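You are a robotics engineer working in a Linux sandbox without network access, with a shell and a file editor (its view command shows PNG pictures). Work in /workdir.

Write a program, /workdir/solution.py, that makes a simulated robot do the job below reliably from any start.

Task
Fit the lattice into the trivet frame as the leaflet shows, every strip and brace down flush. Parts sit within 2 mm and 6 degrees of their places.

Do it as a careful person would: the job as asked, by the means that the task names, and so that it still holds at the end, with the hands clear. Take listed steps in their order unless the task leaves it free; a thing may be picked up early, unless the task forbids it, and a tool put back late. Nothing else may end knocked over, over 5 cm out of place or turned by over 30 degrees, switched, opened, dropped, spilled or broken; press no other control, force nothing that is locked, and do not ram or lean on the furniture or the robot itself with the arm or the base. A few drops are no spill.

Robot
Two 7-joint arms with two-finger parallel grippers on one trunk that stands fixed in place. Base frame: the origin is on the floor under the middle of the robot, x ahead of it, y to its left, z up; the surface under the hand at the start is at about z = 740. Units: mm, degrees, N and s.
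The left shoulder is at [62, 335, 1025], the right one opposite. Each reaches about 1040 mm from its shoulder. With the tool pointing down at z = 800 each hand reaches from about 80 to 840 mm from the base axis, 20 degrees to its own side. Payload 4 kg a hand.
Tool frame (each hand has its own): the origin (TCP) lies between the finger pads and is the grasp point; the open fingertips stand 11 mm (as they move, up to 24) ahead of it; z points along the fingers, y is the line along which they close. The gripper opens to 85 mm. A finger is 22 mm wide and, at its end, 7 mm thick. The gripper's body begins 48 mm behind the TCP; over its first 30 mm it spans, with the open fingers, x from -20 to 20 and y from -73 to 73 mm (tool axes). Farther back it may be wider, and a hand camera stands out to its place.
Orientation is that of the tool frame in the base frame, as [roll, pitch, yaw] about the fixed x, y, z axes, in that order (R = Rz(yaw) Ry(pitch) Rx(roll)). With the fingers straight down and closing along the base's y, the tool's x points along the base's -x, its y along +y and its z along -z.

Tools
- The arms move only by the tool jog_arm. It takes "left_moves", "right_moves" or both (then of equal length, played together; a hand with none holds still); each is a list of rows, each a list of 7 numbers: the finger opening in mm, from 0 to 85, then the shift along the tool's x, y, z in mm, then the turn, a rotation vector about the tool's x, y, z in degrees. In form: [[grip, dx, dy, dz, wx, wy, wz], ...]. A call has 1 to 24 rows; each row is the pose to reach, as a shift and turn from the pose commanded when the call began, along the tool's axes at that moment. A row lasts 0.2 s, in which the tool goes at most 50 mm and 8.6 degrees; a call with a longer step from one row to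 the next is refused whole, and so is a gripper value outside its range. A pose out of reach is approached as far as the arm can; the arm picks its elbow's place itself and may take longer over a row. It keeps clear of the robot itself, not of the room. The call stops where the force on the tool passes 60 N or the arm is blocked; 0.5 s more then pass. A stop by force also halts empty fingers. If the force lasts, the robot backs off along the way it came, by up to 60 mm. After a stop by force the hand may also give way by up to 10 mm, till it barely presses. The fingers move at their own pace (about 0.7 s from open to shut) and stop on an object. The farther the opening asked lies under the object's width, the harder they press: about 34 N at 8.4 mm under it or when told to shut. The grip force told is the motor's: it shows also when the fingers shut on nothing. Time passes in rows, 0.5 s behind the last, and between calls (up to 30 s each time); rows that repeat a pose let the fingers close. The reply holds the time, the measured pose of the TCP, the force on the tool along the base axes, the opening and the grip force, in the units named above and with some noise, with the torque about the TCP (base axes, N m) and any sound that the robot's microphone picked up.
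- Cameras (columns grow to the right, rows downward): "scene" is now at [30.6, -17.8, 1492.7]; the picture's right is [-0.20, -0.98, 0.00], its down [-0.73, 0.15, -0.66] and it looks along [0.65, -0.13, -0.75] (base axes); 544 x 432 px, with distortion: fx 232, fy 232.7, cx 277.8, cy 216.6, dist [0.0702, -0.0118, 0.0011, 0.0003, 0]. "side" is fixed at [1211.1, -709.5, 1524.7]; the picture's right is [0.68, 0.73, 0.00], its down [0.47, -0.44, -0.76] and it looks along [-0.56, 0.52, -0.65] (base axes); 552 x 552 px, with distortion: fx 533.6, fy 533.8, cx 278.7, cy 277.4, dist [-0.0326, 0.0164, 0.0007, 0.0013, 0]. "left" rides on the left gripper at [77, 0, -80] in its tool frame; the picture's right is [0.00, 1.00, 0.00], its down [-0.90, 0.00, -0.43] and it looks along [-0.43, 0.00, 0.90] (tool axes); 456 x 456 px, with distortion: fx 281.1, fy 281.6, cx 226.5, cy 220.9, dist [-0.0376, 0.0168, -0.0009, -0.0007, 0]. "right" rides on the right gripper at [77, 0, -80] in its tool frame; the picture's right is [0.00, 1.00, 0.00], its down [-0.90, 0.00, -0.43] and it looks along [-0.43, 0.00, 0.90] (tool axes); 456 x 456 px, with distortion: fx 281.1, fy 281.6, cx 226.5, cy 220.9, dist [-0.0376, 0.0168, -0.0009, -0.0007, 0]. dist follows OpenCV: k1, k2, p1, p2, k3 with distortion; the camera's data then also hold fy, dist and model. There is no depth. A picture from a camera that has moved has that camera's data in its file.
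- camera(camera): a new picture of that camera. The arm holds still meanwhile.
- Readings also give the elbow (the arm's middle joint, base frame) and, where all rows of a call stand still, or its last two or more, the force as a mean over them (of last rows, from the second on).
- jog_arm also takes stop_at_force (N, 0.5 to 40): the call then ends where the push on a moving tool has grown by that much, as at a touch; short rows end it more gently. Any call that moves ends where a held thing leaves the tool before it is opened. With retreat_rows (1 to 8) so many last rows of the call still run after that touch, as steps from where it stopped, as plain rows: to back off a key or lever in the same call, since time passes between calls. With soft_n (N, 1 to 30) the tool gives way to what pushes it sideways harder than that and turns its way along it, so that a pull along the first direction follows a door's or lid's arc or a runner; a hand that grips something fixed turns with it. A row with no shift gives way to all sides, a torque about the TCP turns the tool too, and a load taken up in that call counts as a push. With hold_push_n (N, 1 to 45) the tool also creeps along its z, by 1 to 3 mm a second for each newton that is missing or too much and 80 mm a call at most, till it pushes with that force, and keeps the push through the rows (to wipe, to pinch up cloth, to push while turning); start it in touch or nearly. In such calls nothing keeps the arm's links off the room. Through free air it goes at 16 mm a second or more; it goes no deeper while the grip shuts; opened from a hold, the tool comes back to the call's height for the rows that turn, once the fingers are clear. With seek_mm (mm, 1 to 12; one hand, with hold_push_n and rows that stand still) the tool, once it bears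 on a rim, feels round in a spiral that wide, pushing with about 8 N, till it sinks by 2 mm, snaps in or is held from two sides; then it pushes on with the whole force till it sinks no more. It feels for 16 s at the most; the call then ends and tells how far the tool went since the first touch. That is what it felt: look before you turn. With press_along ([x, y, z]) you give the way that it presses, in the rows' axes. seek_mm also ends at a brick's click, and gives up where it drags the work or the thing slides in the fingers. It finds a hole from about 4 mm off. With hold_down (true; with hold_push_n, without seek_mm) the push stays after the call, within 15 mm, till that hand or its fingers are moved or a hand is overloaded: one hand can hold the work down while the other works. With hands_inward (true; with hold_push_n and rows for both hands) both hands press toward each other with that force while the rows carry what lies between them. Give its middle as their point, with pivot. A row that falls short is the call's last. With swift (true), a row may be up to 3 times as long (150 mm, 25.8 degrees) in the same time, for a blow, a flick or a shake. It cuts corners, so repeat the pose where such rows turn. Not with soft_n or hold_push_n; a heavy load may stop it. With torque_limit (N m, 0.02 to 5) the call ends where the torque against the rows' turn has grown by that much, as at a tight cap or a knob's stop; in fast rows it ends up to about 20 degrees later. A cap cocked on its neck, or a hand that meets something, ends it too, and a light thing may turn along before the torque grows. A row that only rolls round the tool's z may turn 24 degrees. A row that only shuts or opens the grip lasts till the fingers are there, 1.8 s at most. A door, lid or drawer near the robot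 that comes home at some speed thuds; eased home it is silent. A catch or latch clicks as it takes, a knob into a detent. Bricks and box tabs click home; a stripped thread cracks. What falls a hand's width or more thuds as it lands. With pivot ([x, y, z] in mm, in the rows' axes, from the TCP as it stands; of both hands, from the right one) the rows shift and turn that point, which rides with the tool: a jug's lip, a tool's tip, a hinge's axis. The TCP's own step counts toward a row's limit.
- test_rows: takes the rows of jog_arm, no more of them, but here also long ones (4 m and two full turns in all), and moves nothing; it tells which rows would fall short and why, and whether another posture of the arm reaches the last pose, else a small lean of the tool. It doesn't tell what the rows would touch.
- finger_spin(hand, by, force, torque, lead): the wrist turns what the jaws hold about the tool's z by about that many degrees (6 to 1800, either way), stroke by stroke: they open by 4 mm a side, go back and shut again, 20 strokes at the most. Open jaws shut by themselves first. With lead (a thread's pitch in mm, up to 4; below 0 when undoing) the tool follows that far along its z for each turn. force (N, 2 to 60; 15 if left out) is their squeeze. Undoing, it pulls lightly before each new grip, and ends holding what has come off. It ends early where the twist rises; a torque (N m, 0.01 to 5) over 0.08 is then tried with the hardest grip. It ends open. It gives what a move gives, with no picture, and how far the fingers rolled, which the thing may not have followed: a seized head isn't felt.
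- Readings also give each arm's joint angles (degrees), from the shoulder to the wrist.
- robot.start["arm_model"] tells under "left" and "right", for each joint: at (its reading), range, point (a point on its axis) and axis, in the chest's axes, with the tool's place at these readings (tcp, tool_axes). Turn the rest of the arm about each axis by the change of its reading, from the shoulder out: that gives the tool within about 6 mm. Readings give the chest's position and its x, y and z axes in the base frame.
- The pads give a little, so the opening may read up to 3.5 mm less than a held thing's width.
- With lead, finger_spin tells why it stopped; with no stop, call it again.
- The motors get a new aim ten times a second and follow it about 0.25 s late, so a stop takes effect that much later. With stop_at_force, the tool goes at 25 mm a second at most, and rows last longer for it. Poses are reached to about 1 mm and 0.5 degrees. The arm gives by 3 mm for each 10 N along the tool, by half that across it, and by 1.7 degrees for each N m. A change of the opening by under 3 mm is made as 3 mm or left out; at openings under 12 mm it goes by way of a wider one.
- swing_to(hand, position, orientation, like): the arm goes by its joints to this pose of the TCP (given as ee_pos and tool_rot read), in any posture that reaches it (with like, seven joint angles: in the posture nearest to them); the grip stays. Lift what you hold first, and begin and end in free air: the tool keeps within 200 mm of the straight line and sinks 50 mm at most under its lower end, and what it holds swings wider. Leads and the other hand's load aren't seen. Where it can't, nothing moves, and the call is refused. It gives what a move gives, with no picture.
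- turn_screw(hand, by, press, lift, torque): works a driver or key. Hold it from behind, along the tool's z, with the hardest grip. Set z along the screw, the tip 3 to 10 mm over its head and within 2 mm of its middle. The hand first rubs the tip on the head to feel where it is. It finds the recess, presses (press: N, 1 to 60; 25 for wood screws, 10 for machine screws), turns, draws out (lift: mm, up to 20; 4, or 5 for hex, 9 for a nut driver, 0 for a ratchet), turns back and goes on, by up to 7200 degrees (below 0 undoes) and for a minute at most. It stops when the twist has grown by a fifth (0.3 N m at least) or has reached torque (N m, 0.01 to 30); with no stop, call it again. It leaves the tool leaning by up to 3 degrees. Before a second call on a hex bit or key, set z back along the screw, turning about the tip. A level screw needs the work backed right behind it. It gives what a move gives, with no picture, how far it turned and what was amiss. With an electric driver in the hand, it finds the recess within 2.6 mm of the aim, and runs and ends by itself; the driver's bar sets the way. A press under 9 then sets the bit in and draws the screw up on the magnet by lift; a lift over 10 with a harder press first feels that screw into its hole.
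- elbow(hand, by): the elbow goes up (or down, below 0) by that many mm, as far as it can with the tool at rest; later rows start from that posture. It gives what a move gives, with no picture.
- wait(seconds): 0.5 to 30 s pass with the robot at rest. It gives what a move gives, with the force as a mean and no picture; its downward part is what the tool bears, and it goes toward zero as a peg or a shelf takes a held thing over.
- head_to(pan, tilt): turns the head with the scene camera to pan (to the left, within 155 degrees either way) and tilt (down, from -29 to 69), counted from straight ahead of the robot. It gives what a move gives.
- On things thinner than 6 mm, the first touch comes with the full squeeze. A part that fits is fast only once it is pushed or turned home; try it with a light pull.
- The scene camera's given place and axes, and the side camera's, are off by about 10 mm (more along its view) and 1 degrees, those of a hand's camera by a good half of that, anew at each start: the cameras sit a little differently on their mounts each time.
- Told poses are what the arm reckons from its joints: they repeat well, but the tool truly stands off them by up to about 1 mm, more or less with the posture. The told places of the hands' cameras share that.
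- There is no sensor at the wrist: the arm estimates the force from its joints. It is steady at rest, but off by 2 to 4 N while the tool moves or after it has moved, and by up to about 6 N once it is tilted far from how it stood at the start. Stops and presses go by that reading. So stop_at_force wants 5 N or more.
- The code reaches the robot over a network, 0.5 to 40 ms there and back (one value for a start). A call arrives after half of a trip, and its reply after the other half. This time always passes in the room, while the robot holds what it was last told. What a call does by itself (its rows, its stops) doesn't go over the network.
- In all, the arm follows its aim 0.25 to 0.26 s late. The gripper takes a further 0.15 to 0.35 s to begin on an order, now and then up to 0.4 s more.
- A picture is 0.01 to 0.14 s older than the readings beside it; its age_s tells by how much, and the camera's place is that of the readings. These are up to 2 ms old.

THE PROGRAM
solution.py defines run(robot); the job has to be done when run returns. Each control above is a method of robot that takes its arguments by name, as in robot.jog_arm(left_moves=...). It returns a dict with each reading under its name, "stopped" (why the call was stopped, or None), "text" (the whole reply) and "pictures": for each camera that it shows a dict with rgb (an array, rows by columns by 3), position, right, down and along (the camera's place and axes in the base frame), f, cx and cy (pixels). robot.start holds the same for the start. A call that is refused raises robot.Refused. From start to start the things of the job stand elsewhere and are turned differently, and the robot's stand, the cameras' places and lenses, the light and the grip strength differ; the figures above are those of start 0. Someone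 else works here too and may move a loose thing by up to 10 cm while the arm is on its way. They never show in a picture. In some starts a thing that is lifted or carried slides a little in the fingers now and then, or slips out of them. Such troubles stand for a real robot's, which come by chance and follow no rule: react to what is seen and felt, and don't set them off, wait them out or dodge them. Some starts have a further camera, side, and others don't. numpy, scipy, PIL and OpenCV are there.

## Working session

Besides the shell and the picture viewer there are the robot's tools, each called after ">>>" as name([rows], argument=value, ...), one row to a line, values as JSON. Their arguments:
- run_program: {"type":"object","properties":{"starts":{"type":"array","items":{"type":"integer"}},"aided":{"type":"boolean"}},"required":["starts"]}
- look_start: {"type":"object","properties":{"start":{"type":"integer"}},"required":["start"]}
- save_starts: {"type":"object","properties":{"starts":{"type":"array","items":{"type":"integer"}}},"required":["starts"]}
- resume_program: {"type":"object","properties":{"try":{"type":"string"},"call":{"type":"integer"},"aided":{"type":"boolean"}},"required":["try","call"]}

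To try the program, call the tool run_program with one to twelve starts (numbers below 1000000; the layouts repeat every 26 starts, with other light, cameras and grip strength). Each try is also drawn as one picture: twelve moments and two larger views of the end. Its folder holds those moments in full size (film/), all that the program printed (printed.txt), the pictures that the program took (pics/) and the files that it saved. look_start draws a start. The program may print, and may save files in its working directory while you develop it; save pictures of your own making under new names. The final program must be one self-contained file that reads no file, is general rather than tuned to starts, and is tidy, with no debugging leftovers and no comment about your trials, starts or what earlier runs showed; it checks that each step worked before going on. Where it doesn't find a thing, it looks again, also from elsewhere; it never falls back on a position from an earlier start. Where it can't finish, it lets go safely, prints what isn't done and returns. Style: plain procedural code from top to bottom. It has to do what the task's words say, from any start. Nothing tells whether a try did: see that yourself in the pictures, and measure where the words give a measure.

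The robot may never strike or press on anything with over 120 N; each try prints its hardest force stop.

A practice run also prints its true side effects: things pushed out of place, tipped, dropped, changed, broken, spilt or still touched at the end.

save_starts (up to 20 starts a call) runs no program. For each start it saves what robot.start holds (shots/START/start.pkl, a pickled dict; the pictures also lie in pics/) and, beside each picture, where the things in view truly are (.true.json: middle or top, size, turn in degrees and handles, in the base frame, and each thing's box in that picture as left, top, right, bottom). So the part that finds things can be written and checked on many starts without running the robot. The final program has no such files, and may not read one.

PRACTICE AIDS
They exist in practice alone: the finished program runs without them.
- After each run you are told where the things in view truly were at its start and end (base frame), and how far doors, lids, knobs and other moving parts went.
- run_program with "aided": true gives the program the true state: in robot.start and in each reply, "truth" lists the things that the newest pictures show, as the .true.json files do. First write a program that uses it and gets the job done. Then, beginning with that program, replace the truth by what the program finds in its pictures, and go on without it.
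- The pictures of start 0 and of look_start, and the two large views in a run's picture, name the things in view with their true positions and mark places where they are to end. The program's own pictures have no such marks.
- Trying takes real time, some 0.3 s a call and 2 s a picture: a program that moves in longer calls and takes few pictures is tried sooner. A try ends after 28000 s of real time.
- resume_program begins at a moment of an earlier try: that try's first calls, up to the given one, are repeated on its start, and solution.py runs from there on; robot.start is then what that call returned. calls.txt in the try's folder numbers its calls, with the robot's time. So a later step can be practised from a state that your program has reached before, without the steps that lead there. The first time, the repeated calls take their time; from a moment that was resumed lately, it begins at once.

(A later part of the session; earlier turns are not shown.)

```bash
cd /workdir && cat dev/e_plan.py dev/g_run.py
```

```text
# ---------------------------------------------------------------- choosing grips

SPARE = 12.0
BACK = 60.0
NEVER = np.inf
FRAME_AIR = boxes((-103, 103, -103, 103, 0, 80))
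RELEASE_HEIGHTS = {"bearer": (0,), "cross": (0,), "brace": (0, 8, 10)}


def grip_pose(down, closing, tip, lean, width):
    """Tool pose with the fingertips' middle at `tip`, leaning from `down` about the closing direction."""
    return axes_pose(np.cross(closing, down), closing, down, tip) @ pose(turn=(0, lean, 0)) @ pose((0, 0, -fingertip(width)))


def build_grips(kind):
    """The ways to hold a part: tool poses in its own axes, the width between the fingers, and a cost.

    A way names the part's axes along which the fingers point and close. A depth of 99 means as deep as the part is.
    """
    half, axes = HALF[kind], np.eye(3)
    if kind == "brace":
        ways = [(2, 1, 0.0, (0, 3, 8, 13), (0, 6, 12, 20, 30, 42), (11, 7)),
                (1, 2, 1.0, (0, 8, 16, 21), (0, 7, 14, 22), (99, 3)),
                (0, 1, 3.0, (0,), (0, 15, 30), (16,))]
    else:
        ways = [(2, 1, 0.0, (0, 23, 62), (0, 6, 12, 20, 30, 42), (11, 7)),
                (1, 2, 1.0, (0, 23, 62), (0, 7, 14, 22), (99, 3))]
    pad, rows = np.linspace(-10, 10, 11), []
    for down, closing, base, shifts, leans, depths in ways:
        third = 3 - down - closing
        shifts, leans = (np.union1d(values, np.negative(values)) for values in (shifts, leans))
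        for side, flip, shift, lean, depth in grid((1, -1), (1, -1), shifts, leans, depths):
            reach = min(depth, 2 * half[down] - 0.4 - 11 * abs(np.sin(np.radians(lean))))
            tip = side * (half[down] - reach) * axes[down] + shift * axes[third]
            T = grip_pose(-side * axes[down], flip * axes[closing], tip, lean, 2 * half[closing])
            edge = tip + np.outer(pad, T[:3, 0])
            hold = np.mean((np.abs(edge[:, third]) < half[third] - 2) & (side * edge[:, down] < half[down] - 2.5))
            cost = base + (abs(lean) / 14) ** 1.5 + 2 * abs(shift) / half[0] + 2.5 * (depth < depths[0]) + 3 * (1 - hold)
            if hold > 0.3:
                rows.append((T, 2 * half[closing], cost, depth > 50, closing == 1))
    return Thing(**dict(zip(("poses", "width", "cost", "to_floor", "by_faces"), map(np.array, zip(*rows)))))


GRIPS = {kind: build_grips(kind) for kind in HALF}


def backed(T, distance):
    return T @ pose((0, 0, -distance))


def free_space(job, hand, T, openings, things):
    """The gap, up to 4 mm, between the things and the empty hand at each tool pose with its opening."""
    gaps = np.zeros(len(T))
    openings = np.broadcast_to(openings, len(T))
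    for opening in np.unique(openings):
        some = openings == opening
        gaps[some] = clearance(np.concatenate([placed(T[some], hand_boxes(opening)), link_boxes(job, hand, T[some])], 1), things, 4.0)
    return gaps


def reach_cost(job, hand, T, slack=0.0):
    """What it costs to stand at the tool poses T and a little above them; NEVER where the arm can't."""
    room = np.minimum(room_in_joints(job, hand, T), room_in_joints(job, hand, raised(T, 45)) + 3)
    return np.where((room > -3 * slack) & (T[..., 2, 2] < -0.55), np.maximum(0, 1 - room / 15), NEVER)


def pick_costs(job, hand, part):
    """For each grip: the cost of picking a loose part up with it, the tool pose in the part's axes, the spare opening."""
    grips, things = GRIPS[part.kind], surroundings(job, part)
    best = Thing(cost=np.full(len(grips.cost), NEVER), poses=grips.poses.copy(), spare=np.full(len(grips.cost), SPARE))
    tips = pose(np.outer(fingertip(grips.width), UP))
    for roll, spare in ((0, SPARE), (0, 7), (5, SPARE), (-5, SPARE), (10, SPARE), (-10, SPARE)):
        poses = grips.poses @ tips @ pose(turn=(roll, 0, 0)) @ inv(tips)
        T = part.pose @ poses
        cost = grips.cost + reach_cost(job, hand, T) + 4 * (1 + T[:, 2, 2]) + (SPARE - spare) / 4 + abs(roll) * 0.7
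        cost += 6 * np.array([job.misses.count(way) for way in zip(grips.width, grips.to_floor)])
        cost[(cost >= best.cost) | (roll != 0) & ~grips.by_faces] = NEVER
        for back, extra, least in ((0, 0, -0.7), (2.5, spare, 0.8), (25, spare, 2.0)):
            some = np.isfinite(cost)
            gaps = free_space(job, hand, backed(T[some], back), grips.width[some] + extra, things)
            cost[some] += np.where(gaps < least, NEVER, 2 * np.maximum(0, min(back, 1.8) - gaps) * (back > 0))
        better = cost < best.cost
        best.cost[better], best.poses[better], best.spare[better] = cost[better], poses[better], spare
    return best


def seats_of(slots):
    """Each slot, with each pose in the frame that fills it."""
    turns = [(0, 0, 0), (0, 0, 180), (180, 0, 0), (0, 180, 0)]
    return [(slot, slot.pose @ pose(turn=turn)) for slot in slots for turn in turns[:4 if slot.kind == "brace" else 2]]


def seat_costs(job, hand, kind, poses, slots, slack=0.0):
    """Cost of putting a part in with each of the tool poses (rows, in the part's axes) at each seat (columns),
    and the height at which it has to be let go, so that the fingers stay clear of the lattice."""
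    T = job.frame @ np.array([seat for _, seat in seats_of(slots)]) @ poses[:, None]
    cost = reach_cost(job, hand, T, slack) + 8 * (1 + T[..., 2, 2])
    cost[np.abs(poses[:, 1, 1]) < 0.9] = NEVER
    height, things = np.full(cost.shape, NEVER), surroundings(job)
    for level in RELEASE_HEIGHTS[kind] + (11.5,) * (kind == "brace" and slack > 0):
        some = np.isfinite(cost) & np.isinf(height)
        free = free_space(job, hand, raised(T[some], level), 2 * HALF[kind][1] + 8, things) > 0.9 - slack
        height[some] = np.where(free, level, NEVER)
    return cost + height / 2, height


def placing_costs(job, kind, slots):
    """For each hand, the cost of putting a part into one of the slots with each of the grips."""
    grips = GRIPS[kind]
    return {hand: 2 * grips.cost + seat_costs(job, hand, kind, grips.poses, slots)[0].min(1) for hand in HANDS}


def taking_costs(kind, giver, grip, width, placing):
    """Cost of each grip for the other hand, when it takes over a part that `giver` holds with `grip`.

    If the other hand can't put the part in, it takes it so that it can be stood on the bench.
    """
    grips = GRIPS[kind]
    cost = placing[OTHER[giver]].copy()
    if width > 10:
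        cost = np.minimum(cost, np.where(grips.by_faces & (np.abs(grips.poses[:, 2, 2]) > 0.9), grips.cost + 25, NEVER))
    B = np.vstack([placed(grip, hand_boxes(width + extra)) for extra in (0, SPARE - 4)])
    for own_width in np.unique(grips.width):
        some = np.isfinite(cost) & (grips.width == own_width)
        gaps = clearance(placed(grips.poses[some], hand_boxes(own_width + SPARE)), B, 8.0)
        cost[some] += np.where(gaps < 2.5, NEVER, (8 - gaps) / 2)
    return cost


def on_frame(job, part):
    return clearance(part_box(part)[None], placed(job.frame, FRAME_AIR))[0] < -3


def plan_fetch(job, slots, parts, extra_costs=0.0):
    """The best way to pick up one of the parts for one of the slots; None if there is none.

    It goes straight in if it can, else by way of the other hand, else by way of a free spot on the bench.
    """
    kind = slots[0].kind
    grips, placing = GRIPS[kind], placing_costs(job, kind, slots)
    picks = [(part, hand, pick_costs(job, hand, part)) for part in parts for hand in HANDS]
    for (_, _, pick), extra in zip(picks, np.repeat(np.broadcast_to(extra_costs, len(parts)), len(HANDS))):
        pick.cost += extra
    picks.sort(key=lambda entry: entry[2].cost.min())
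    plans, passing = [], {}

    def note(part, hand, pick, grip, onward):
        plans.append(Thing(cost=pick.cost[grip] + onward, part=part, hand=hand, grip=grip,
                           pose=pick.poses[grip], spare=pick.spare[grip]))

    for part, hand, pick in picks:
        grip = (pick.cost + placing[hand]).argmin()
        note(part, hand, pick, grip, placing[hand][grip])
        note(part, hand, pick, pick.cost.argmin(), 50 - 20 * grips.by_faces[pick.cost.argmin()])
    for part, hand, pick in picks:
        for grip in np.argsort(pick.cost)[:60]:
            if pick.cost[grip] + 12 >= min(plan.cost for plan in plans):
                break
            if (hand, grip) not in passing:
                passing[hand, grip] = taking_costs(kind, hand, grips.poses[grip], grips.width[grip], placing).min()
            note(part, hand, pick, grip, 12 + passing[hand, grip])
    return min((plan for plan in plans if np.isfinite(plan.cost)), key=lambda plan: plan.cost, default=None)


def plan_touch(job, points, things):
    """Cost, hand and tool pose for the shut fingertips to bear on the first of the points and go on to the others."""
    T = np.array([grip_pose(-UP, pose(turn=turn * UP)[:3, 0], points[0], lean, 0) @ pose((11 * np.sign(lean), 0, 0))
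                  for turn, lean in grid(np.arange(0, 360, 15), np.arange(-32, 33, 8))])
    plans = []
    for hand in HANDS:
        cost = 20 * (1 + T[:, 2, 2]) + effort(job, hand, T) / 1000
        for point in points:
            there = pose(point - points[0]) @ T
            cost += reach_cost(job, hand, there)
            some = np.isfinite(cost)
            cost[some] += np.where(free_space(job, hand, raised(there[some], 2), 0.0, things) < 1.2, NEVER, 0)
        plans.append((cost.min(), hand, T[cost.argmin()]))
    return min(plans, key=lambda plan: plan[0])


def best_place(job, kind, poses, costs):
    """Index of the pose, out of some with the given costs, from which a part would be fetched most easily."""
    slots = [slot for slot in job.slots if slot.kind == kind and not slot.filled]
    parts = [Thing(kind=kind, pose=P, index=i) for i, P in enumerate(poses)]
    plan = plan_fetch(job, slots[:4], parts, costs) if slots and parts else None
    return plan.part.index if plan else 0


def plan_nudge(job, part):
    """Hand, tool pose and two shifts for drawing a part over the bench to where it is easy to take."""
    things, box = surroundings(job, part), grown(part_box(part), -1.5)
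    vias, ends = job.random.normal(0, 1, (2, 1500, 3)) * job.random.uniform(20, 140, (1500, 1)) * (1, 1, 0)
    ends += vias
    ways = np.concatenate([np.linspace(0, vias, 9), np.linspace(vias, ends, 9)[1:]])
    gaps = clearance(placed(pose(ways.reshape(-1, 3)), box), things[1:]).reshape(len(ways), -1)
    room = clearance(placed(pose(ends), box), np.vstack([things[1:], placed(job.frame, FRAME_AIR), clutter_boxes(job)]), 28.0)
    above = from_stance(np.c_[part.pose[:3, 3] + ends + 25 * UP, np.zeros((len(ends), 3))])
    span = np.min([posture(job, hand, above)[0] for hand in HANDS], 0)
    cost = (norm(vias, axis=1) + norm(ends - vias, axis=1)) / 50 - room / 5 + np.maximum(0, span - LONGEST + 20) / 6
    cost += 30 * (gaps.min(0) < min(1.0, gaps[0, 0] - 0.5)) + 3 * (gaps[3:].min(0) < 5) + 30 * (norm(ends, axis=1) < 25)
    top = part.pose[:3, 3] + UP * np.min(HALF[part.kind] / np.maximum(np.abs(part.pose[2, :3]), 1e-3))
    plans = []
    for i in np.argsort(cost)[:200]:
        if len(plans) < 30 and all(norm(ends[i] - ends[other]) > 22 for other, _, _ in plans):
            worth, hand, T = plan_touch(job, top + ways[::4, i], things)
            plans += [(i, hand, T)] * bool(np.isfinite(worth))
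    if not plans:
        raise Trouble(f"no hand can get at a {part.kind}")
    some = [i for i, _, _ in plans]
    without = Thing(**dict(vars(job), loose=[other for other in job.loose if other is not part]))
    i, hand, T = plans[best_place(without, part.kind, pose(ends[some]) @ part.pose, cost[some])]
    return hand, T, (vias[i], ends[i])


def clutter_boxes(job):
    return placed(pose(job.clutter), boxes((-8, 8, -8, 8, 0, 50)))[:, 0]


def plan_rest(job, hand):
    """Poses, the best first, for the held part on free spots of the bench, where it is easy to pick up again."""
    part = job.held[hand]
    up = -part.pose[2, :3]
    axis = 1 + np.abs(up[1:]).argmax()
    roll = 90 * np.round(np.degrees(np.arctan2(up[1], up[2])) / 90)
    spots = grid(np.arange(440, 830, 25), job.frame[1, 3] + np.arange(-525, 526, 25),
                 [job.bench + HALF[part.kind][axis]], [0], [0], np.arange(0, 360, 30))
    P = pose(spots[:, :3], spots[:, 3:]) @ pose(turn=(roll, 0, 0))
    T = P @ inv(part.pose)
    cost = reach_cost(job, hand, T) + effort(job, hand, T) / 300 + np.maximum(0, np.abs(spots[:, 1]) - 330) / 50
    order = np.argsort(cost + 3 * job.random.random(len(cost)))[:np.isfinite(cost).sum()]
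    things = np.vstack([surroundings(job)[1:], placed(pose(-job.dragged) @ job.frame, FRAME_AIR), clutter_boxes(job)])
    order = order[clearance(placed(P[order], boxes(np.outer(HALF[part.kind], (-1, 1)))), things, 30.0) > 28][:300]
    order = order[free_space(job, hand, raised(T[order], 8), 85.0, surroundings(job)) > 3][:40]
    return np.roll(P[order], -best_place(job, part.kind, P[order], cost[order]), 0)[:12]


def plan_meeting(job, giver, costs):
    """The giver's tool pose and the taker's grip for a hand-over, out of the grips with the given costs."""
    part, taker = job.held[giver], OTHER[giver]
    grips = GRIPS[part.kind]
    places = grid((560, 620, 680), np.arange(-200, 201, 50), job.bench + np.array([130, 180, 240]))
    turns = Rotation.from_quat(job.random.normal(size=(5000, 4))).as_rotvec(degrees=True)
    P = pose(places[job.random.integers(len(places), size=len(turns))], turns)
    room = np.minimum(*[room_in_joints(job, giver, backed(P @ inv(part.pose), back)) for back in (0, BACK)])
    P, room = P[room > 8], room[room > 8]
    A = P @ inv(part.pose)
    over_frame = np.abs(apply(inv(job.frame), P[:, :3, 3])[:, :2]).max(1) < 130
    options = []
    for grip in np.argsort(costs)[:min(6, np.isfinite(costs).sum())]:
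        B = P @ grips.poses[grip]
        both = np.min([room] + [room_in_joints(job, taker, backed(B, back)) for back in (0, BACK)], 0)
        cost = costs[grip] + over_frame + P[:, 2, 3] / 100 - np.minimum(both, 30) / 6 + (effort(job, giver, A) + effort(job, taker, B)) / 500
        options += [(cost[i], A[i], B[i], grip) for i in np.argsort(cost + 99 * (both < 8))[:25] if both[i] > 8]
    things = surroundings(job)
    for _, A, B, grip in sorted(options, key=lambda option: option[0]):
        giving = arm_boxes(job, giver, np.array([A, backed(A, BACK)]), 85.0)
        taking = arm_boxes(job, taker, np.array([B, backed(B, BACK)]), 85.0)
        elbows = clearance(link_boxes(job, giver, A[None]), link_boxes(job, taker, B), 60.0)[0]
        if min(clearance(giving, things, 45.0).min(), clearance(taking, things, 45.0).min()) > 40 and elbows > 50:
            return A, grip
    raise Trouble("no place was found for a hand-over")


def plan_drag(job, goal):
    """Cost, hand and tool pose (in the frame's axes) for sliding the frame to `goal` by its rim."""
    grips = np.array([pose(turn=90 * quarter * UP) @ grip_pose(-UP, np.array([flip, 0, 0]), (96, along, RIM - 12), lean, 14)
                      for quarter, flip, along, lean in grid(range(4), (1, -1), (0, -23, 23, -69, 69), (0, -12, 12, -24, 24))])
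    lever = np.cross(grips[:, :3, 3], unit(offset(job.frame, goal)[:3]))[:, 2]
    cost = np.abs(lever) / 30 + np.abs(grips[:, :2, 3]).min(1) / 100 + 20 * (1 + grips[:, 2, 2])
    lies, plans = job.frame, []
    for hand in HANDS:
        total = cost + effort(job, hand, lies @ grips) / 1000
        for job.frame in (goal, lies):
            total = total + reach_cost(job, hand, job.frame @ grips)
            some = np.isfinite(total)
            total[some] += np.where(free_space(job, hand, job.frame @ grips[some], 14 + SPARE, surroundings(job)) < 1.5, NEVER, 0)
        plans.append((total.min(), hand, grips[total.argmin()]))
    return min(plans, key=lambda plan: plan[0])


def frame_way_clear(job, goal):
    """Whether the frame can slide straight to `goal` with room to spare."""
    things = [placed(board.pose, SHAPES[board.kind]["solid"][:1]) for board in job.boards]
    outside = [part for part in job.loose if not on_frame(job, part)]
    things = np.vstack(things + [part_box(part) for part in outside] + [leaflet_boxes(job, 10)])
    gaps = clearance(placed(np.array([job.frame] + line(job.frame, goal, 15)), FRAME_AIR), things, 12.0)
    return gaps.min() > min(8, gaps[0] - 1)


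def plan_frame_place(job):
    """Where the frame has to lie for the hands to reach all its open slots; None if it can stay."""
    shifts = grid(np.arange(-220, 121, 10), np.arange(-100, 101, 20), [0])
    frames = pose(shifts) @ job.frame
    cost = norm(shifts, axis=1) / 60 + 3 * shifts.any(1)
    for slot in job.slots:
        if not slot.filled:
            grips = GRIPS[slot.kind]
            usable = grips.by_faces & (grips.cost < 3) & (grips.poses[:, 2, 2] < 0)
            if slot.kind == "cross":
                usable &= np.abs(np.abs((grips.poses @ (0, 0, fingertip(6), 1))[:, 0]) - 23) < 1
            T = frames[:, None] @ slot.pose @ grips.poses[usable]
            supply = sum(part.pose[1, 3] for part in job.loose if part.kind == slot.kind)
            cost += np.min([(2 * grips.cost[usable] + 2 * reach_cost(job, hand, T)).min(1) + 4 * (SIDE[hand] * supply < 0)
                            for hand in HANDS] + [np.full(len(cost), 100)], 0)
    for i in np.argsort(cost):
        if not shifts[i].any():
            return None
        if frame_way_clear(job, frames[i]) and np.isfinite(plan_drag(job, frames[i])[0]):
            return frames[i]


# ---------------------------------------------------------------- the job

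MOST_MOVES, MOST_TROUBLES_IN_A_ROW = 200, 12


def new_job(robot):
    job = Thing(robot=robot, read={}, bench=BENCH, frame=None, leaflet=None, boards=[], loose=[], clutter=np.zeros((0, 3)),
                slots=build_slots(), last_seen=None, searched=False, reachable_at=None, dragged=np.zeros(3),
                misses=[], reviews=0, flush=False, white={}, mount_doubt=10.0, random=np.random.default_rng(0),
                mount={hand: np.eye(4) for hand in HANDS}, held={hand: None for hand in HANDS},
                opening={hand: 85.0 for hand in HANDS},
                shoulder={hand: np.array([60.0, 330.0 * SIDE[hand], 1025.0]) for hand in HANDS})
    take_readings(job, robot.start)
    job.aim = {hand: tool_pose(job, hand) for hand in HANDS}
    job.eye = {hand: inv(job.aim[hand]) @ told_pose(robot.start["pictures"][hand]) for hand in HANDS}
    return job


def next_slots(job):
    """The open slots of the leaflet's first step that isn't done yet."""
    empty = [slot for slot in job.slots if not slot.filled]
    return [slot for slot in empty if slot.step == empty[0].step]


def fallen_in(job):
    """A loose part that stands in an open slot, with that slot; None if there is none."""
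    for part in job.loose:
        for slot, seat in seats_of([slot for slot in job.slots if slot.kind == part.kind and not slot.filled]):
            miss = np.abs(offset(job.frame @ seat, part.pose))
            if slot.failures < 2 and (miss < (2.5, 2, 5, 8, np.degrees(6 / HALF[part.kind][0]), 4)).all():
                return part, slot
    return None


def advance(job, slots):
    """Takes the next step toward filling one of the slots."""
    for hand, part in job.held.items():
        if part:
            if part.failures > 2 or part.passes > 3:
                return put_down(job, hand)
            costs = seat_costs(job, hand, part.kind, inv(part.pose)[None], slots, 0.6)[0][0]
            if np.isinf(costs).all():
                return hand_over(job, hand, slots)
            slot, seat = seats_of(slots)[costs.argmin()]
            return insert(job, hand, slot, seat)
    if not job.searched:
        search_bench(job, 0 if job.reachable_at is None else 30)
        job.searched, job.last_seen = True, None
    elif job.last_seen is not None and lacking(job):
        point, job.last_seen = job.last_seen, None
        search_near(job, point)
    elif found := fallen_in(job):
        part, slot = found
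        forget(job, part)
        slot.filled = True
        make_flush(job, [slot])
    elif job.reachable_at is None or norm(job.frame[:3, 3] - job.reachable_at) > 20:
        place = plan_frame_place(job)
        if place is not None:
            drag_frame(job, place)
        job.reachable_at = (job.frame if place is None else place)[:3, 3]
    else:
        fetch(job, slots)


def fetch(job, slots):
    """Picks a part up for one of the slots, or first moves one that can't be picked up. One that lies on the frame comes first."""
    parts = [part for part in job.loose if part.kind == slots[0].kind]
    parts = [part for part in parts if on_frame(job, part)] or parts
    plan = plan_fetch(job, slots, parts)
    if plan and len(job.misses) < 3:
        pick_up(job, plan)
    elif parts:
        job.misses = job.misses[1:]
        nudge(job, plan.part if plan else parts[job.random.integers(len(parts))])
    else:
        job.searched = False
        raise Trouble(f"no {slots[0].kind} was found")


def slide_back(job):
    """Slides the frame back to where it was taken from, or as near to there as is clear."""
    for share in (1.0, 0.85, 0.7, 0.5):
        goal = pose(-share * job.dragged) @ job.frame
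        if frame_way_clear(job, goal) and np.isfinite(plan_drag(job, goal)[0]):
            return drag_frame(job, goal)
    job.dragged = np.zeros(3)
    raise Trouble("the frame could not be slid back")


def rise(job, hand):
    """Gets a hand straight up into free air, without what it may have caught hold of."""
    if not job.held[hand] and job.opening[hand] == 0:
        set_opening(job, hand, min(85.0, job.read[hand + "_grip_width"] + 12))
    here = job.aim[hand]
    if here[2, 3] < job.bench + 95:
        slide(job, hand, raised(here, job.bench + 100 - here[2, 3]), 10.0)


def recover(job):
    """Gets the hands clear and looks where the frame is."""
    for hand in HANDS:
        rise(job, hand)
    if job.mount_doubt == 0:
        check_frame(job)


def assemble(job):
    """Works through the leaflet's steps, and takes stock again after each one that goes wrong."""
    troubles, shaken = [], False
    for _ in range(MOST_MOVES):
        checkpoint(job)
        try:
            if shaken:
                shaken = False
                recover(job)
            elif job.mount_doubt > 0:
                get_bearings(job)
            elif slots := next_slots(job):
                advance(job, slots)
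            elif not job.flush and job.reviews < 3:
                job.reviews += 1
                make_flush(job, job.slots)
                job.flush = True
            elif norm(job.dragged) > 25:
                slide_back(job)
            else:
                return
        except (Trouble, ValueError) as trouble:
            log("TROUBLE", trouble, "" if isinstance(trouble, Trouble) else "BUG " + __import__("traceback").format_exc())
            print(f"Trouble: {trouble}.")
            troubles.append(sum(slot.filled for slot in job.slots))
            shaken = True
            if troubles.count(troubles[-1]) >= MOST_TROUBLES_IN_A_ROW:
                return


def let_go_here(job, hand):
    """Sets the held part down on whatever lies under the hand."""
    above = job.aim[hand]
    slide(job, hand, raised(above, job.bench - above[2, 3]), 10.0, stop_at_force=7)
    width, job.held[hand] = job.held[hand].width, None
    set_opening(job, hand, width + SPARE)
    slide(job, hand, above)


def clear_hands(job):
    """Lays down what is still held, and takes the hands away."""
    for step in (put_down, let_go_here, rise, park):
        for hand in HANDS:
            try:
                if job.held[hand] or step in (rise, park):
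                    step(job, hand)
            except Trouble as trouble:
                print(f"Trouble: {trouble}.")


def run(robot):
    job = new_job(robot)
    assemble(job)
    clear_hands(job)
    empty = [slot.kind for slot in job.slots if not slot.filled]
    if empty:
        print("Not done: still to fit are", ", ".join(f"{empty.count(kind)} x {kind}" for kind in HALF if kind in empty) + ".")
    elif not job.flush:
        print("Not done: all parts are in, but not all were seen to be flush.")
    else:
        print("Done: all strips and braces sit flush in the frame.")
```

```bash
cd /workdir && cat dev/f_act.py
```

```text
# ---------------------------------------------------------------- handling the parts

TILT = {"bearer": 1.5, "cross": 1.5, "brace": 5.0}
LAST_ENTRY = {"bearer": 18.0, "cross": 9.0, "brace": 18.0}
LEAD = {"bearer": (-1.2, 0.5), "cross": (0.0, 0.0), "brace": (-2.0, 0.4)}


def shift(job, hand, goal, step=12.0):
    """A straight move that must not meet anything."""
    stopped = slide(job, hand, goal, step)
    if stopped:
        raise Trouble(f"the {hand} hand was stopped: {stopped}")


def lower_until(job, hand, lag, steps):
    """Goes down in steps of 1 mm, that many at most, till the tool lags that far behind its aim."""
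    free = job.read[hand + "_ee_pos"][2] - job.aim[hand][2, 3]
    for _ in range(steps):
        shift(job, hand, raised(job.aim[hand], -1.0))
        if job.read[hand + "_ee_pos"][2] - job.aim[hand][2, 3] - free > lag:
            return


def close_on(job, hand, width):
    """Shuts the fingers, and tells whether something of that width is between them.

    A part that is taken by its narrow edges gets a light squeeze: a hard one makes it jump out.
    """
    asked = width - 3 if width > 15 else 0.0
    found = set_opening(job, hand, asked)
    if job.read[hand + "_finger_force"] < 10:
        found = set_opening(job, hand, asked)
    log("  closed", found, width, brief(job, hand))
    return max(width - 3.5, asked + 1.5) < found < width + 2


def fit_held(job, hand, views, slipped=True):
    """Fits the held part in the views; with `slipped`, also where it may have slid between the fingers."""
    part = job.held[hand]
    tool = views[0].tool if views[0].hand == hand else tool_pose(job, hand)
    loose = np.abs(part.pose[1, :3]) < 0.7
    doubt = np.r_[np.where(loose, 2.5, 1.5), np.where(loose, 0.6, 3.0)]
    edges, tip = SHAPES[part.kind]["edges"], fingertip(part.width)
    fits = []
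    for sag, slip, turn in grid((0, 5), (0, -8, 8), (0, -9, 9, -20, 20, -35, 35)):
        guess = pose((slip, 0, tip - 5 + sag), (0, turn, 0)) @ pose((0, 0, 5 - tip)) @ part.pose
        x, y, z = apply(guess, edges[:, :3]).T
        off_pads = (np.abs(x) > 13) | (z > tip + 1.5) | (np.abs(y) < part.width / 2 - 1.5)
        shape = dict(SHAPES[part.kind], edges=edges[off_pads])
        found = search_pose(job, views, shape, tool @ guess, doubt * 0.7)
        fits.append(fit_pose(job, views, shape, found, doubt, about=tool @ guess))
        if fits[0].support > 0.8 or not slipped:
            break
    best = max(fits, key=evidence)
    if best.support < 0.72 or evidence(best) < evidence(fits[0]) + 10:
        best = fits[0]
    best.in_hand = inv(tool) @ best.pose
    log("  held", [v.n for v in views], round(best.support, 2), best.count, offset(part.pose, best.in_hand), *(("first", round(fits[0].support, 2), fits[0].count) if best is not fits[0] else ()))
    return best


def last_look(job, hand, part):
    """Where a loose part lies just now. If it has gone from its place, the bench has to be searched anew."""
    view = look(job, hand)
    blockers = np.vstack([grown(fixed_things(job), -0.3), loose_things(job, part)])
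    level = np.abs(part.pose[2, :3]) < 0.7
    doubt = np.r_[np.where(level, 2.0, 0.3), np.where(level, 0.3, 1.5)]
    found = search_pose(job, [view], SHAPES[part.kind], part.pose, doubt, blockers)
    fit = fit_pose(job, [view], SHAPES[part.kind], found, doubt, blockers, about=part.pose)
    moved = offset(part.pose, fit.pose)
    log("  last look", view.n, round(fit.support, 2), fit.count, moved)
    job.last_seen = part.pose[:3, 3]
    if fit.support < 0.6 or norm(moved[:3]) > 5 or norm(moved[3:]) > 5:
        job.searched = False
        raise Trouble(f"a {part.kind} is no longer where it was")
    return fit.pose


def nudge(job, part):
    """Draws a part that no grip can take to a better place, with the shut fingertips on top of it."""
    hand, goal, moves = plan_nudge(job, part)
    log("NUDGE", part.kind, part.pose[:3, 3], hand, *moves, to_stance(goal))
    make_room(job, hand, [goal] + [pose(move) @ goal for move in moves])
    job.opening[hand] = 45.0
    travel(job, hand, backed(goal, BACK))
    goal = pose(last_look(job, hand, part)[:3, 3] - part.pose[:3, 3]) @ goal
    set_opening(job, hand, 0.0)
    shift(job, hand, raised(goal, 4))
    forget(job, part)
    lower_until(job, hand, 2.5, 10)
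    log("  bearing", job.read[hand + "_ee_pos"][2] - goal[2, 3], brief(job, hand))
    job.last_seen, start = job.last_seen + moves[-1], job.aim[hand]
    for move in moves:
        shift(job, hand, pose(move) @ start, 5.0)
    log("  drawn", job.read[hand + "_ee_pos"][2] - goal[2, 3], brief(job, hand), offset(job.aim[hand], tool_pose(job, hand)))
    shift(job, hand, raised(job.aim[hand], 8))
    shift(job, hand, backed(job.aim[hand], BACK))


def pick_up(job, plan):
    """Picks a loose part up, after a last look that it still lies there."""
    hand, part, grips = plan.hand, plan.part, GRIPS[plan.part.kind]
    width = grips.width[plan.grip]
    log("PICK", part.kind, part.pose[:3, 3], hand, round(plan.cost, 1), width, offset(np.eye(4), plan.pose), plan.spare)
    job.opening[hand] = width + 40
    above = backed(part.pose @ plan.pose, BACK)
    make_room(job, hand, [above, part.pose @ plan.pose])
    job.misses.append((width, grips.to_floor[plan.grip]))
    travel(job, hand, above)
    goal = last_look(job, hand, part) @ plan.pose
    job.opening[hand] = width + plan.spare
    shift(job, hand, backed(goal, 25))
    correct_aim(job, hand)
    shift(job, hand, raised(goal, 2.0 * grips.to_floor[plan.grip]), 6.0)
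    forget(job, part)
    if grips.to_floor[plan.grip]:
        lower_until(job, hand, 0.7, 5)
        log("  floor", job.aim[hand][2, 3] - goal[2, 3], job.read[hand + "_ee_pos"][2] - goal[2, 3], brief(job, hand))
    if not close_on(job, hand, width):
        set_opening(job, hand, width + plan.spare)
        shift(job, hand, backed(goal, BACK))
        raise Trouble(f"the fingers missed a {part.kind}")
    job.misses.pop()
    miss = offset(goal, tool_pose(job, hand))
    in_hand = pose((-miss[0], 0, -miss[2])) @ inv(grips.poses[plan.grip])
    job.held[hand] = Thing(kind=part.kind, pose=in_hand, width=width, passes=0, failures=0)
    lifts = np.array([raised(job.aim[hand], 60), backed(job.aim[hand], 60), raised(backed(job.aim[hand], 25), 40)])
    carried = arm_boxes(job, hand, lifts, width)
    ease = np.minimum(room_in_joints(job, hand, lifts) + 4, 0) + clearance(carried, surroundings(job)) + (0.5, 0, 0)
    shift(job, hand, lifts[ease.argmax()])


def put_down(job, hand):
    """Lays the held part on a free spot of the bench."""
    part = job.held[hand]
    for P in plan_rest(job, hand):
        goal = P @ inv(part.pose)
        make_room(job, hand, [goal])
        poses = plan_route(job, hand, raised(goal, 45))
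        if poses is not None:
            break
    else:
        raise Trouble("no free spot was found on the bench")
    log("PUT DOWN", P[:3, 3])
    follow(job, hand, poses)
    shift(job, hand, raised(goal, 5))
    lower_until(job, hand, 1.0, 10)
    job.held[hand], job.last_seen = None, P[:3, 3]
    set_opening(job, hand, part.width + SPARE)
    shift(job, hand, backed(job.aim[hand], BACK))


def hand_over(job, giver, slots):
    """Passes the held part to the other hand, which takes it so that it can go on."""
    part, taker = job.held[giver], OTHER[giver]
    grips = GRIPS[part.kind]
    placing = placing_costs(job, part.kind, slots)
    for _ in range(3):
        costs = taking_costs(part.kind, giver, inv(part.pose), part.width, placing)
        if np.isinf(costs).all():
            return put_down(job, giver)
        meeting, grip = plan_meeting(job, giver, costs)
        log("HAND OVER", giver, meeting[:3, 3], meeting[:3, 2], offset(np.eye(4), grips.poses[grip]), round(costs[grip], 1))
        make_room(job, giver, [meeting])
        travel(job, giver, meeting)
        job.opening[taker] = 60.0
        travel(job, taker, backed(tool_pose(job, giver) @ part.pose @ grips.poses[grip], BACK))
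        own = fit_held(job, giver, [look(job, giver)])
        expected = part.pose
        if own.support > 0.7:
            part.pose = own.in_hand
        fit = fit_held(job, giver, [look(job, taker)], slipped=False)
        if fit.support > 0.6:
            part.pose = fit.in_hand
        slip = offset(expected, part.pose)
        if max(own.support, fit.support) > 0.6 and norm(slip[:3]) < 5 and norm(slip[3:]) < 6:
            break
    else:
        return put_down(job, giver)
    goal = tool_pose(job, giver) @ part.pose @ grips.poses[grip]
    job.opening[taker] = grips.width[grip] + SPARE
    shift(job, taker, backed(goal, 35))
    correct_aim(job, taker)
    shift(job, taker, goal, 8.0)
    if not close_on(job, taker, grips.width[grip]):
        set_opening(job, taker, grips.width[grip] + SPARE)
        shift(job, taker, backed(goal, BACK))
        part.passes += 1
        raise Trouble(f"the {taker} hand missed the {part.kind}")
    job.held[giver] = None
    job.held[taker] = Thing(kind=part.kind, pose=inv(grips.poses[grip]), width=grips.width[grip], passes=part.passes + 1, failures=part.failures)
    set_opening(job, giver, part.width + SPARE - 4)
    shift(job, giver, backed(job.aim[giver], BACK))


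# ---------------------------------------------------------------- working on the frame

def fit_work(job, view, blockers=None):
    """Fits the frame, with what sits in it, in one view."""
    shape = work_shape(job)
    found = search_pose(job, [view], shape, job.frame, (1.5, 1.5, 0.6, 0.05, 0.05, 0.7), blockers)
    return fit_pose(job, [view], shape, found, (3, 3, 0.8, 0.08, 0.08, 1.5), blockers, about=job.frame)


def aligned(job, views, frame, cover=None):
    """The views that show the frame, each corrected so that it shows it just at the given pose."""
    kept = []
    for view in views:
        fit = fit_work(job, view, cover)
        if fit.support > 0.6:
            view.told = frame @ inv(fit.pose) @ view.told
            kept.append(view)
    return kept


def note_frame(job, T):
    turn = (heading(T) - heading(job.frame) + 45) % 90 - 45
    job.frame = pose(np.r_[T[:2, 3], job.bench], (0, 0, heading(job.frame) + turn))


def check_frame(job):
    """Looks where the frame lies now, also farther round if it has been moved. Returns the views."""
    hand = min(HANDS, key=lambda hand: 1000 * bool(job.held[hand]) - SIDE[hand] * job.frame[1, 3])
    park(job, OTHER[hand])
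    views = []
    for distance, dx, dy in ((240, 0, 0), (340, 0, 0), (320, -60, 120), (320, -60, -120), (320, 100, 0)):
        view = look_at(job, hand, job.frame[:3, 3] + (dx, dy, RIM), distance)
        if view:
            views.append(view)
            fit = fit_work(job, view)
            found = None if fit.support > 0.8 else find_frame(job, [view], 0.5)
            if found:
                known = job.frame
                note_frame(job, found.pose)
                fit, job.frame = fit_work(job, view), known
            log("  frame", view.n, round(fit.support, 2), offset(job.frame, fit.pose))
            if fit.support > 0.7:
                note_frame(job, fit.pose)
                return views
    raise Trouble("the frame was not found")


def drag_frame(job, goal):
    """Slides the frame over the bench, holding it by its rim."""
    check_frame(job)
    cost, hand, grip = plan_drag(job, goal)
    log("DRAG", job.frame[:3, 3], goal[:3, 3], hand, cost, grip[:3, 3])
    if np.isinf(cost):
        raise Trouble("no hand can slide the frame")
    job.opening[hand] = 14 + SPARE
    make_room(job, hand, [job.frame @ grip, goal @ grip])
    travel(job, hand, backed(job.frame @ grip, 40))
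    fit = fit_work(job, look(job, hand))
    if fit.support < 0.65 or norm(offset(job.frame, fit.pose)[:3]) > 4:
        raise Trouble("the frame is no longer where it was")
    shift(job, hand, job.frame @ grip, 8.0)
    if close_on(job, hand, 14):
        start = job.aim[hand]
        slide(job, hand, goal @ inv(job.frame) @ start, 8.0)
        log("  dragged", brief(job, hand), offset(job.aim[hand], tool_pose(job, hand)))
        job.dragged = job.dragged + job.aim[hand][:3, 3] - start[:3, 3]
        note_frame(job, job.aim[hand] @ inv(start) @ job.frame)
    set_opening(job, hand, 14 + SPARE)
    shift(job, hand, backed(job.aim[hand], 50))
    expected = job.frame
    check_frame(job)
    job.dragged = job.dragged + job.frame[:3, 3] - expected[:3, 3]


def sight_over(job, hand, watching):
    """Measures the held part against the frame under it. Returns the frame's pose as this hand sees it."""
    part = job.held[hand]
    views = [look(job, hand)]
    cover = grown(placed(views[0].tool, part_box(part)), 3)
    work = fit_work(job, views[0], cover)
    log("  work", round(work.support, 2), work.count, offset(job.frame, work.pose))
    if work.support < 0.6:
        raise Trouble("the frame is no longer where it was")
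    note_frame(job, work.pose)
    if watching:
        views += aligned(job, [look(job, OTHER[hand])], work.pose, cover)
    fit = fit_held(job, hand, views)
    if fit.support < 0.55:
        part.failures += 1
        raise Trouble(f"the {part.kind} does not sit in the fingers as it should")
    part.pose = fit.in_hand
    return work.pose


def wiggle_rows(size):
    """Offsets along and across a part, 1 mm apart, round a loop that wide."""
    corners = np.array([(0, 0), (-0.7, 0), (-0.7, 1), (-0.7, -1), (0.7, -1), (0.7, 1), (0.7, 0), (0, 0)]) * size
    counts = np.ceil(norm(np.diff(corners, axis=0), axis=1)).astype(int)
    return np.vstack([np.linspace(a, b, count + 1)[1:] for a, b, count in zip(corners, corners[1:], counts)])


def work_in(job, hand, seat, lowest):
    """Feels the held part down to `lowest` over its seat, one end first, wiggling it wherever it bears on an edge.

    Returns the height over the seat at which it came to rest.
    """
    part = job.held[hand]
    kind, half = part.kind, HALF[part.kind][0]
    dip = half * np.sin(np.radians(TILT[kind]))

    def tool_at(end, height, along=0.0, aside=0.0, pivot=0.0):
        tilted = np.clip((height + dip - LAST_ENTRY[kind] + 5) / 3, 0, 1)
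        lead = LEAD[kind][int(height - dip < 15.5)] * tilted
        turn = (0, end * TILT[kind] * tilted, -end * pivot * np.degrees(aside / half))
        T = seat @ pose((end * (lead + along), aside * (1 - pivot), height - 9), turn) @ pose(9 * UP) @ inv(part.pose)
        T[2, 3] = np.round(T[2, 3] - level) + level
        return T

    def lag():
        return job.read[hand + "_ee_pos"][2] - job.aim[hand][2, 3] - free

    level = job.aim[hand][2, 3]
    tilts = np.array([tool_at(end, 10 + dip) if kind == "cross" else tool_at(end, 18) for end in (1, -1)])
    ease = np.minimum(room_in_joints(job, hand, tilts), 10) + clearance(arm_boxes(job, hand, tilts, 6.0)[:, 7:11], leaflet_boxes(job), 20.0)
    end = (1, -1)[ease.argmax()]
    height = np.ceil(20 + dip)
    shift(job, hand, tool_at(end, height + 2), 3.0)
    shift(job, hand, tool_at(end, height), 3.0)
    free = job.read[hand + "_ee_pos"][2] - job.aim[hand][2, 3]
    trace = []
    while height > (lowest or -4):
        near_edge = min(abs(height - 18), abs(height - LAST_ENTRY[kind])) < dip + 2.5
        height -= 1 if near_edge or height < lowest + 3 else 2
        shift(job, hand, tool_at(end, height), 3.0)
        trace.append(f"{height:.0f}:{lag():.1f}")
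        for attempt, size in enumerate((1.3, 1.5, 2.0, 2.0, 3.0, 3.0)):
            if lag() < 1.1 or height + lag() < lowest + (1.0, 2.5)[attempt > 0]:
                break
            pivot = 0.5 * ((height < LAST_ENTRY[kind]) != attempt % 2)
            jog(job, hand, [tool_at(end, height, along, aside, pivot) for along, aside in wiggle_rows(size)])
            trace.append(f"w{lag():.1f}")
        if lag() > 1.5:
            break
    log("  trace", *trace)
    return height + lag()


def release_height(job, hand, slot):
    """How high over its seat the held part has to be let go, as it sits in the fingers now."""
    part = job.held[hand]
    height = seat_costs(job, hand, part.kind, inv(part.pose)[None], [slot], 1.0)[1][0, 0]
    if np.isinf(height):
        raise Trouble(f"the {part.kind} has slid too far in the fingers")
    return height


def insert(job, hand, slot, seat):
    """Puts the held part into its slot and lets go of it."""
    part, watcher = job.held[hand], OTHER[hand]
    part.pose = part.pose @ inv(seat) @ slot.pose
    log("INSERT", part.kind, hand, slot.pose[:2, 3])
    down = job.frame @ slot.pose @ inv(part.pose)
    make_room(job, hand, [raised(down, 50), down])
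    travel(job, hand, raised(down, 50))
    low = raised(job.frame @ slot.pose, 35)
    sweep = np.vstack(arm_boxes(job, hand, np.array([down, backed(down, 65)]), 60.0))
    watching = go_to_see(job, watcher, part_points(part.kind, low), 200, side_directions(low, 0.9), avoid=sweep)
    frame = sight_over(job, hand, watching)
    release_height(job, hand, slot)
    shift(job, hand, raised(frame @ slot.pose @ inv(part.pose), 28))
    correct_aim(job, hand)
    frame = sight_over(job, hand, watching)
    lowest = release_height(job, hand, slot)
    height = work_in(job, hand, frame @ slot.pose, lowest)
    if height > min(lowest + 3, 13):
        part.failures += 1
        shift(job, hand, raised(job.aim[hand], 50 - height), 4.0)
        raise Trouble(f"the {part.kind} did not go in")
    if lowest == 0:
        shift(job, hand, raised(job.aim[hand], 1.0))
    job.held[hand], slot.filled, job.misses = None, True, []
    set_opening(job, hand, part.width + 8)
    shift(job, hand, backed(job.aim[hand], 20), 5.0)
    job.opening[hand] = 60.0
    shift(job, hand, backed(job.aim[hand], 45))
    place = job.frame @ slot.pose
    views = [look(job, hand)]
    if watching:
        views.append(look(job, watcher))
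    elif go_to_see(job, hand, part_points(part.kind, place), 170, side_directions(place, 0.8)):
        views.append(look(job, hand))
    fit = fit_seated(job, slot, aligned(job, views, job.frame, grown(placed(place, SHAPES[slot.kind]["solid"]), 1.5)))
    log("  seated", [v.n for v in views], lowest, round(height, 1), round(fit.support, 2), fit.proud)
    if fit.support < 0.7 or fit.proud.max() > 2.5:
        make_flush(job, [slot])


def fit_seated(job, slot, views):
    """Fits the part that sits in a slot, and tells how far its two ends stand proud."""
    shape, place, half = SHAPES[slot.kind], job.frame @ slot.pose, HALF[slot.kind][0]
    others = Thing(slots=[other for other in job.slots if other is not slot])
    blockers = grown(placed(job.frame, work_shape(others)["solid"]), -0.2)
    swing = np.degrees(1.5 / half)
    fits = []
    for height in (0, 4, 8):
        found = search_pose(job, views, shape, raised(place, height), (0.4, 0.3, 1.5, 0.5, swing, swing / 5), blockers)
        fits.append(fit_pose(job, views, shape, found, (0.5, 0.4, 4, 1, 2 * swing, swing / 3), blockers, about=raised(place, height)))
    fit = max(fits, key=lambda fit: fit.support + 0.05 * (fit is fits[0]))
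    fit.proud = apply(inv(place) @ fit.pose, [(-half, 0, 0), (half, 0, 0)])[:, 2]
    return fit


def press(job, slot, proud):
    """Presses the part in a slot down with the shut fingertips, near the end that stands higher."""
    along = HALF[slot.kind][0] * np.clip(np.diff(proud)[0] / 3, -0.6, 0.6)
    cost, hand, goal = plan_touch(job, apply(job.frame @ slot.pose, [(along, 0, 9)]), surroundings(job))
    if np.isinf(cost):
        raise Trouble(f"no hand can press the {slot.kind} down")
    height = int(proud.max()) + 4
    log("PRESS", slot.kind, slot.pose[:2, 3], hand, along)
    make_room(job, hand, [goal])
    set_opening(job, hand, 0.0)
    travel(job, hand, raised(goal, 45))
    shift(job, hand, raised(goal, height))
    lower_until(job, hand, 6.0, height + 6)
    log("  pressed", job.read[hand + "_ee_pos"][2] - goal[2, 3], brief(job, hand))
    shift(job, hand, raised(goal, 70))


def make_flush(job, slots):
    """Looks at seated parts from all round and presses down what stands proud. What isn't in its slot counts as lost."""
    for limit in (1.0, 1.0, 1.8):
        check_frame(job)
        views = aligned(job, circle_frame(job), job.frame)
        fits = [(slot, fit_seated(job, slot, views)) for slot in slots]
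        log("FLUSH", len(views), *[f"{fit.support:.2f}{fit.proud.round(1)}" for _, fit in fits])
        faults = [(slot, fit) for slot, fit in fits if fit.support < 0.6 or fit.proud.max() > limit]
        if not faults:
            return
        for slot, fit in faults:
            if fit.support > 0.6 and limit == 1.0:
                press(job, slot, fit.proud)
                continue
            pinned = slot.kind != "brace" and any(other.filled and other.step > slot.step for other in job.slots)
            if not pinned:
                slot.filled, job.last_seen = False, fit.pose[:3, 3]
            slot.failures += 1
            raise Trouble(f"a {slot.kind} is not down in its slot")
```

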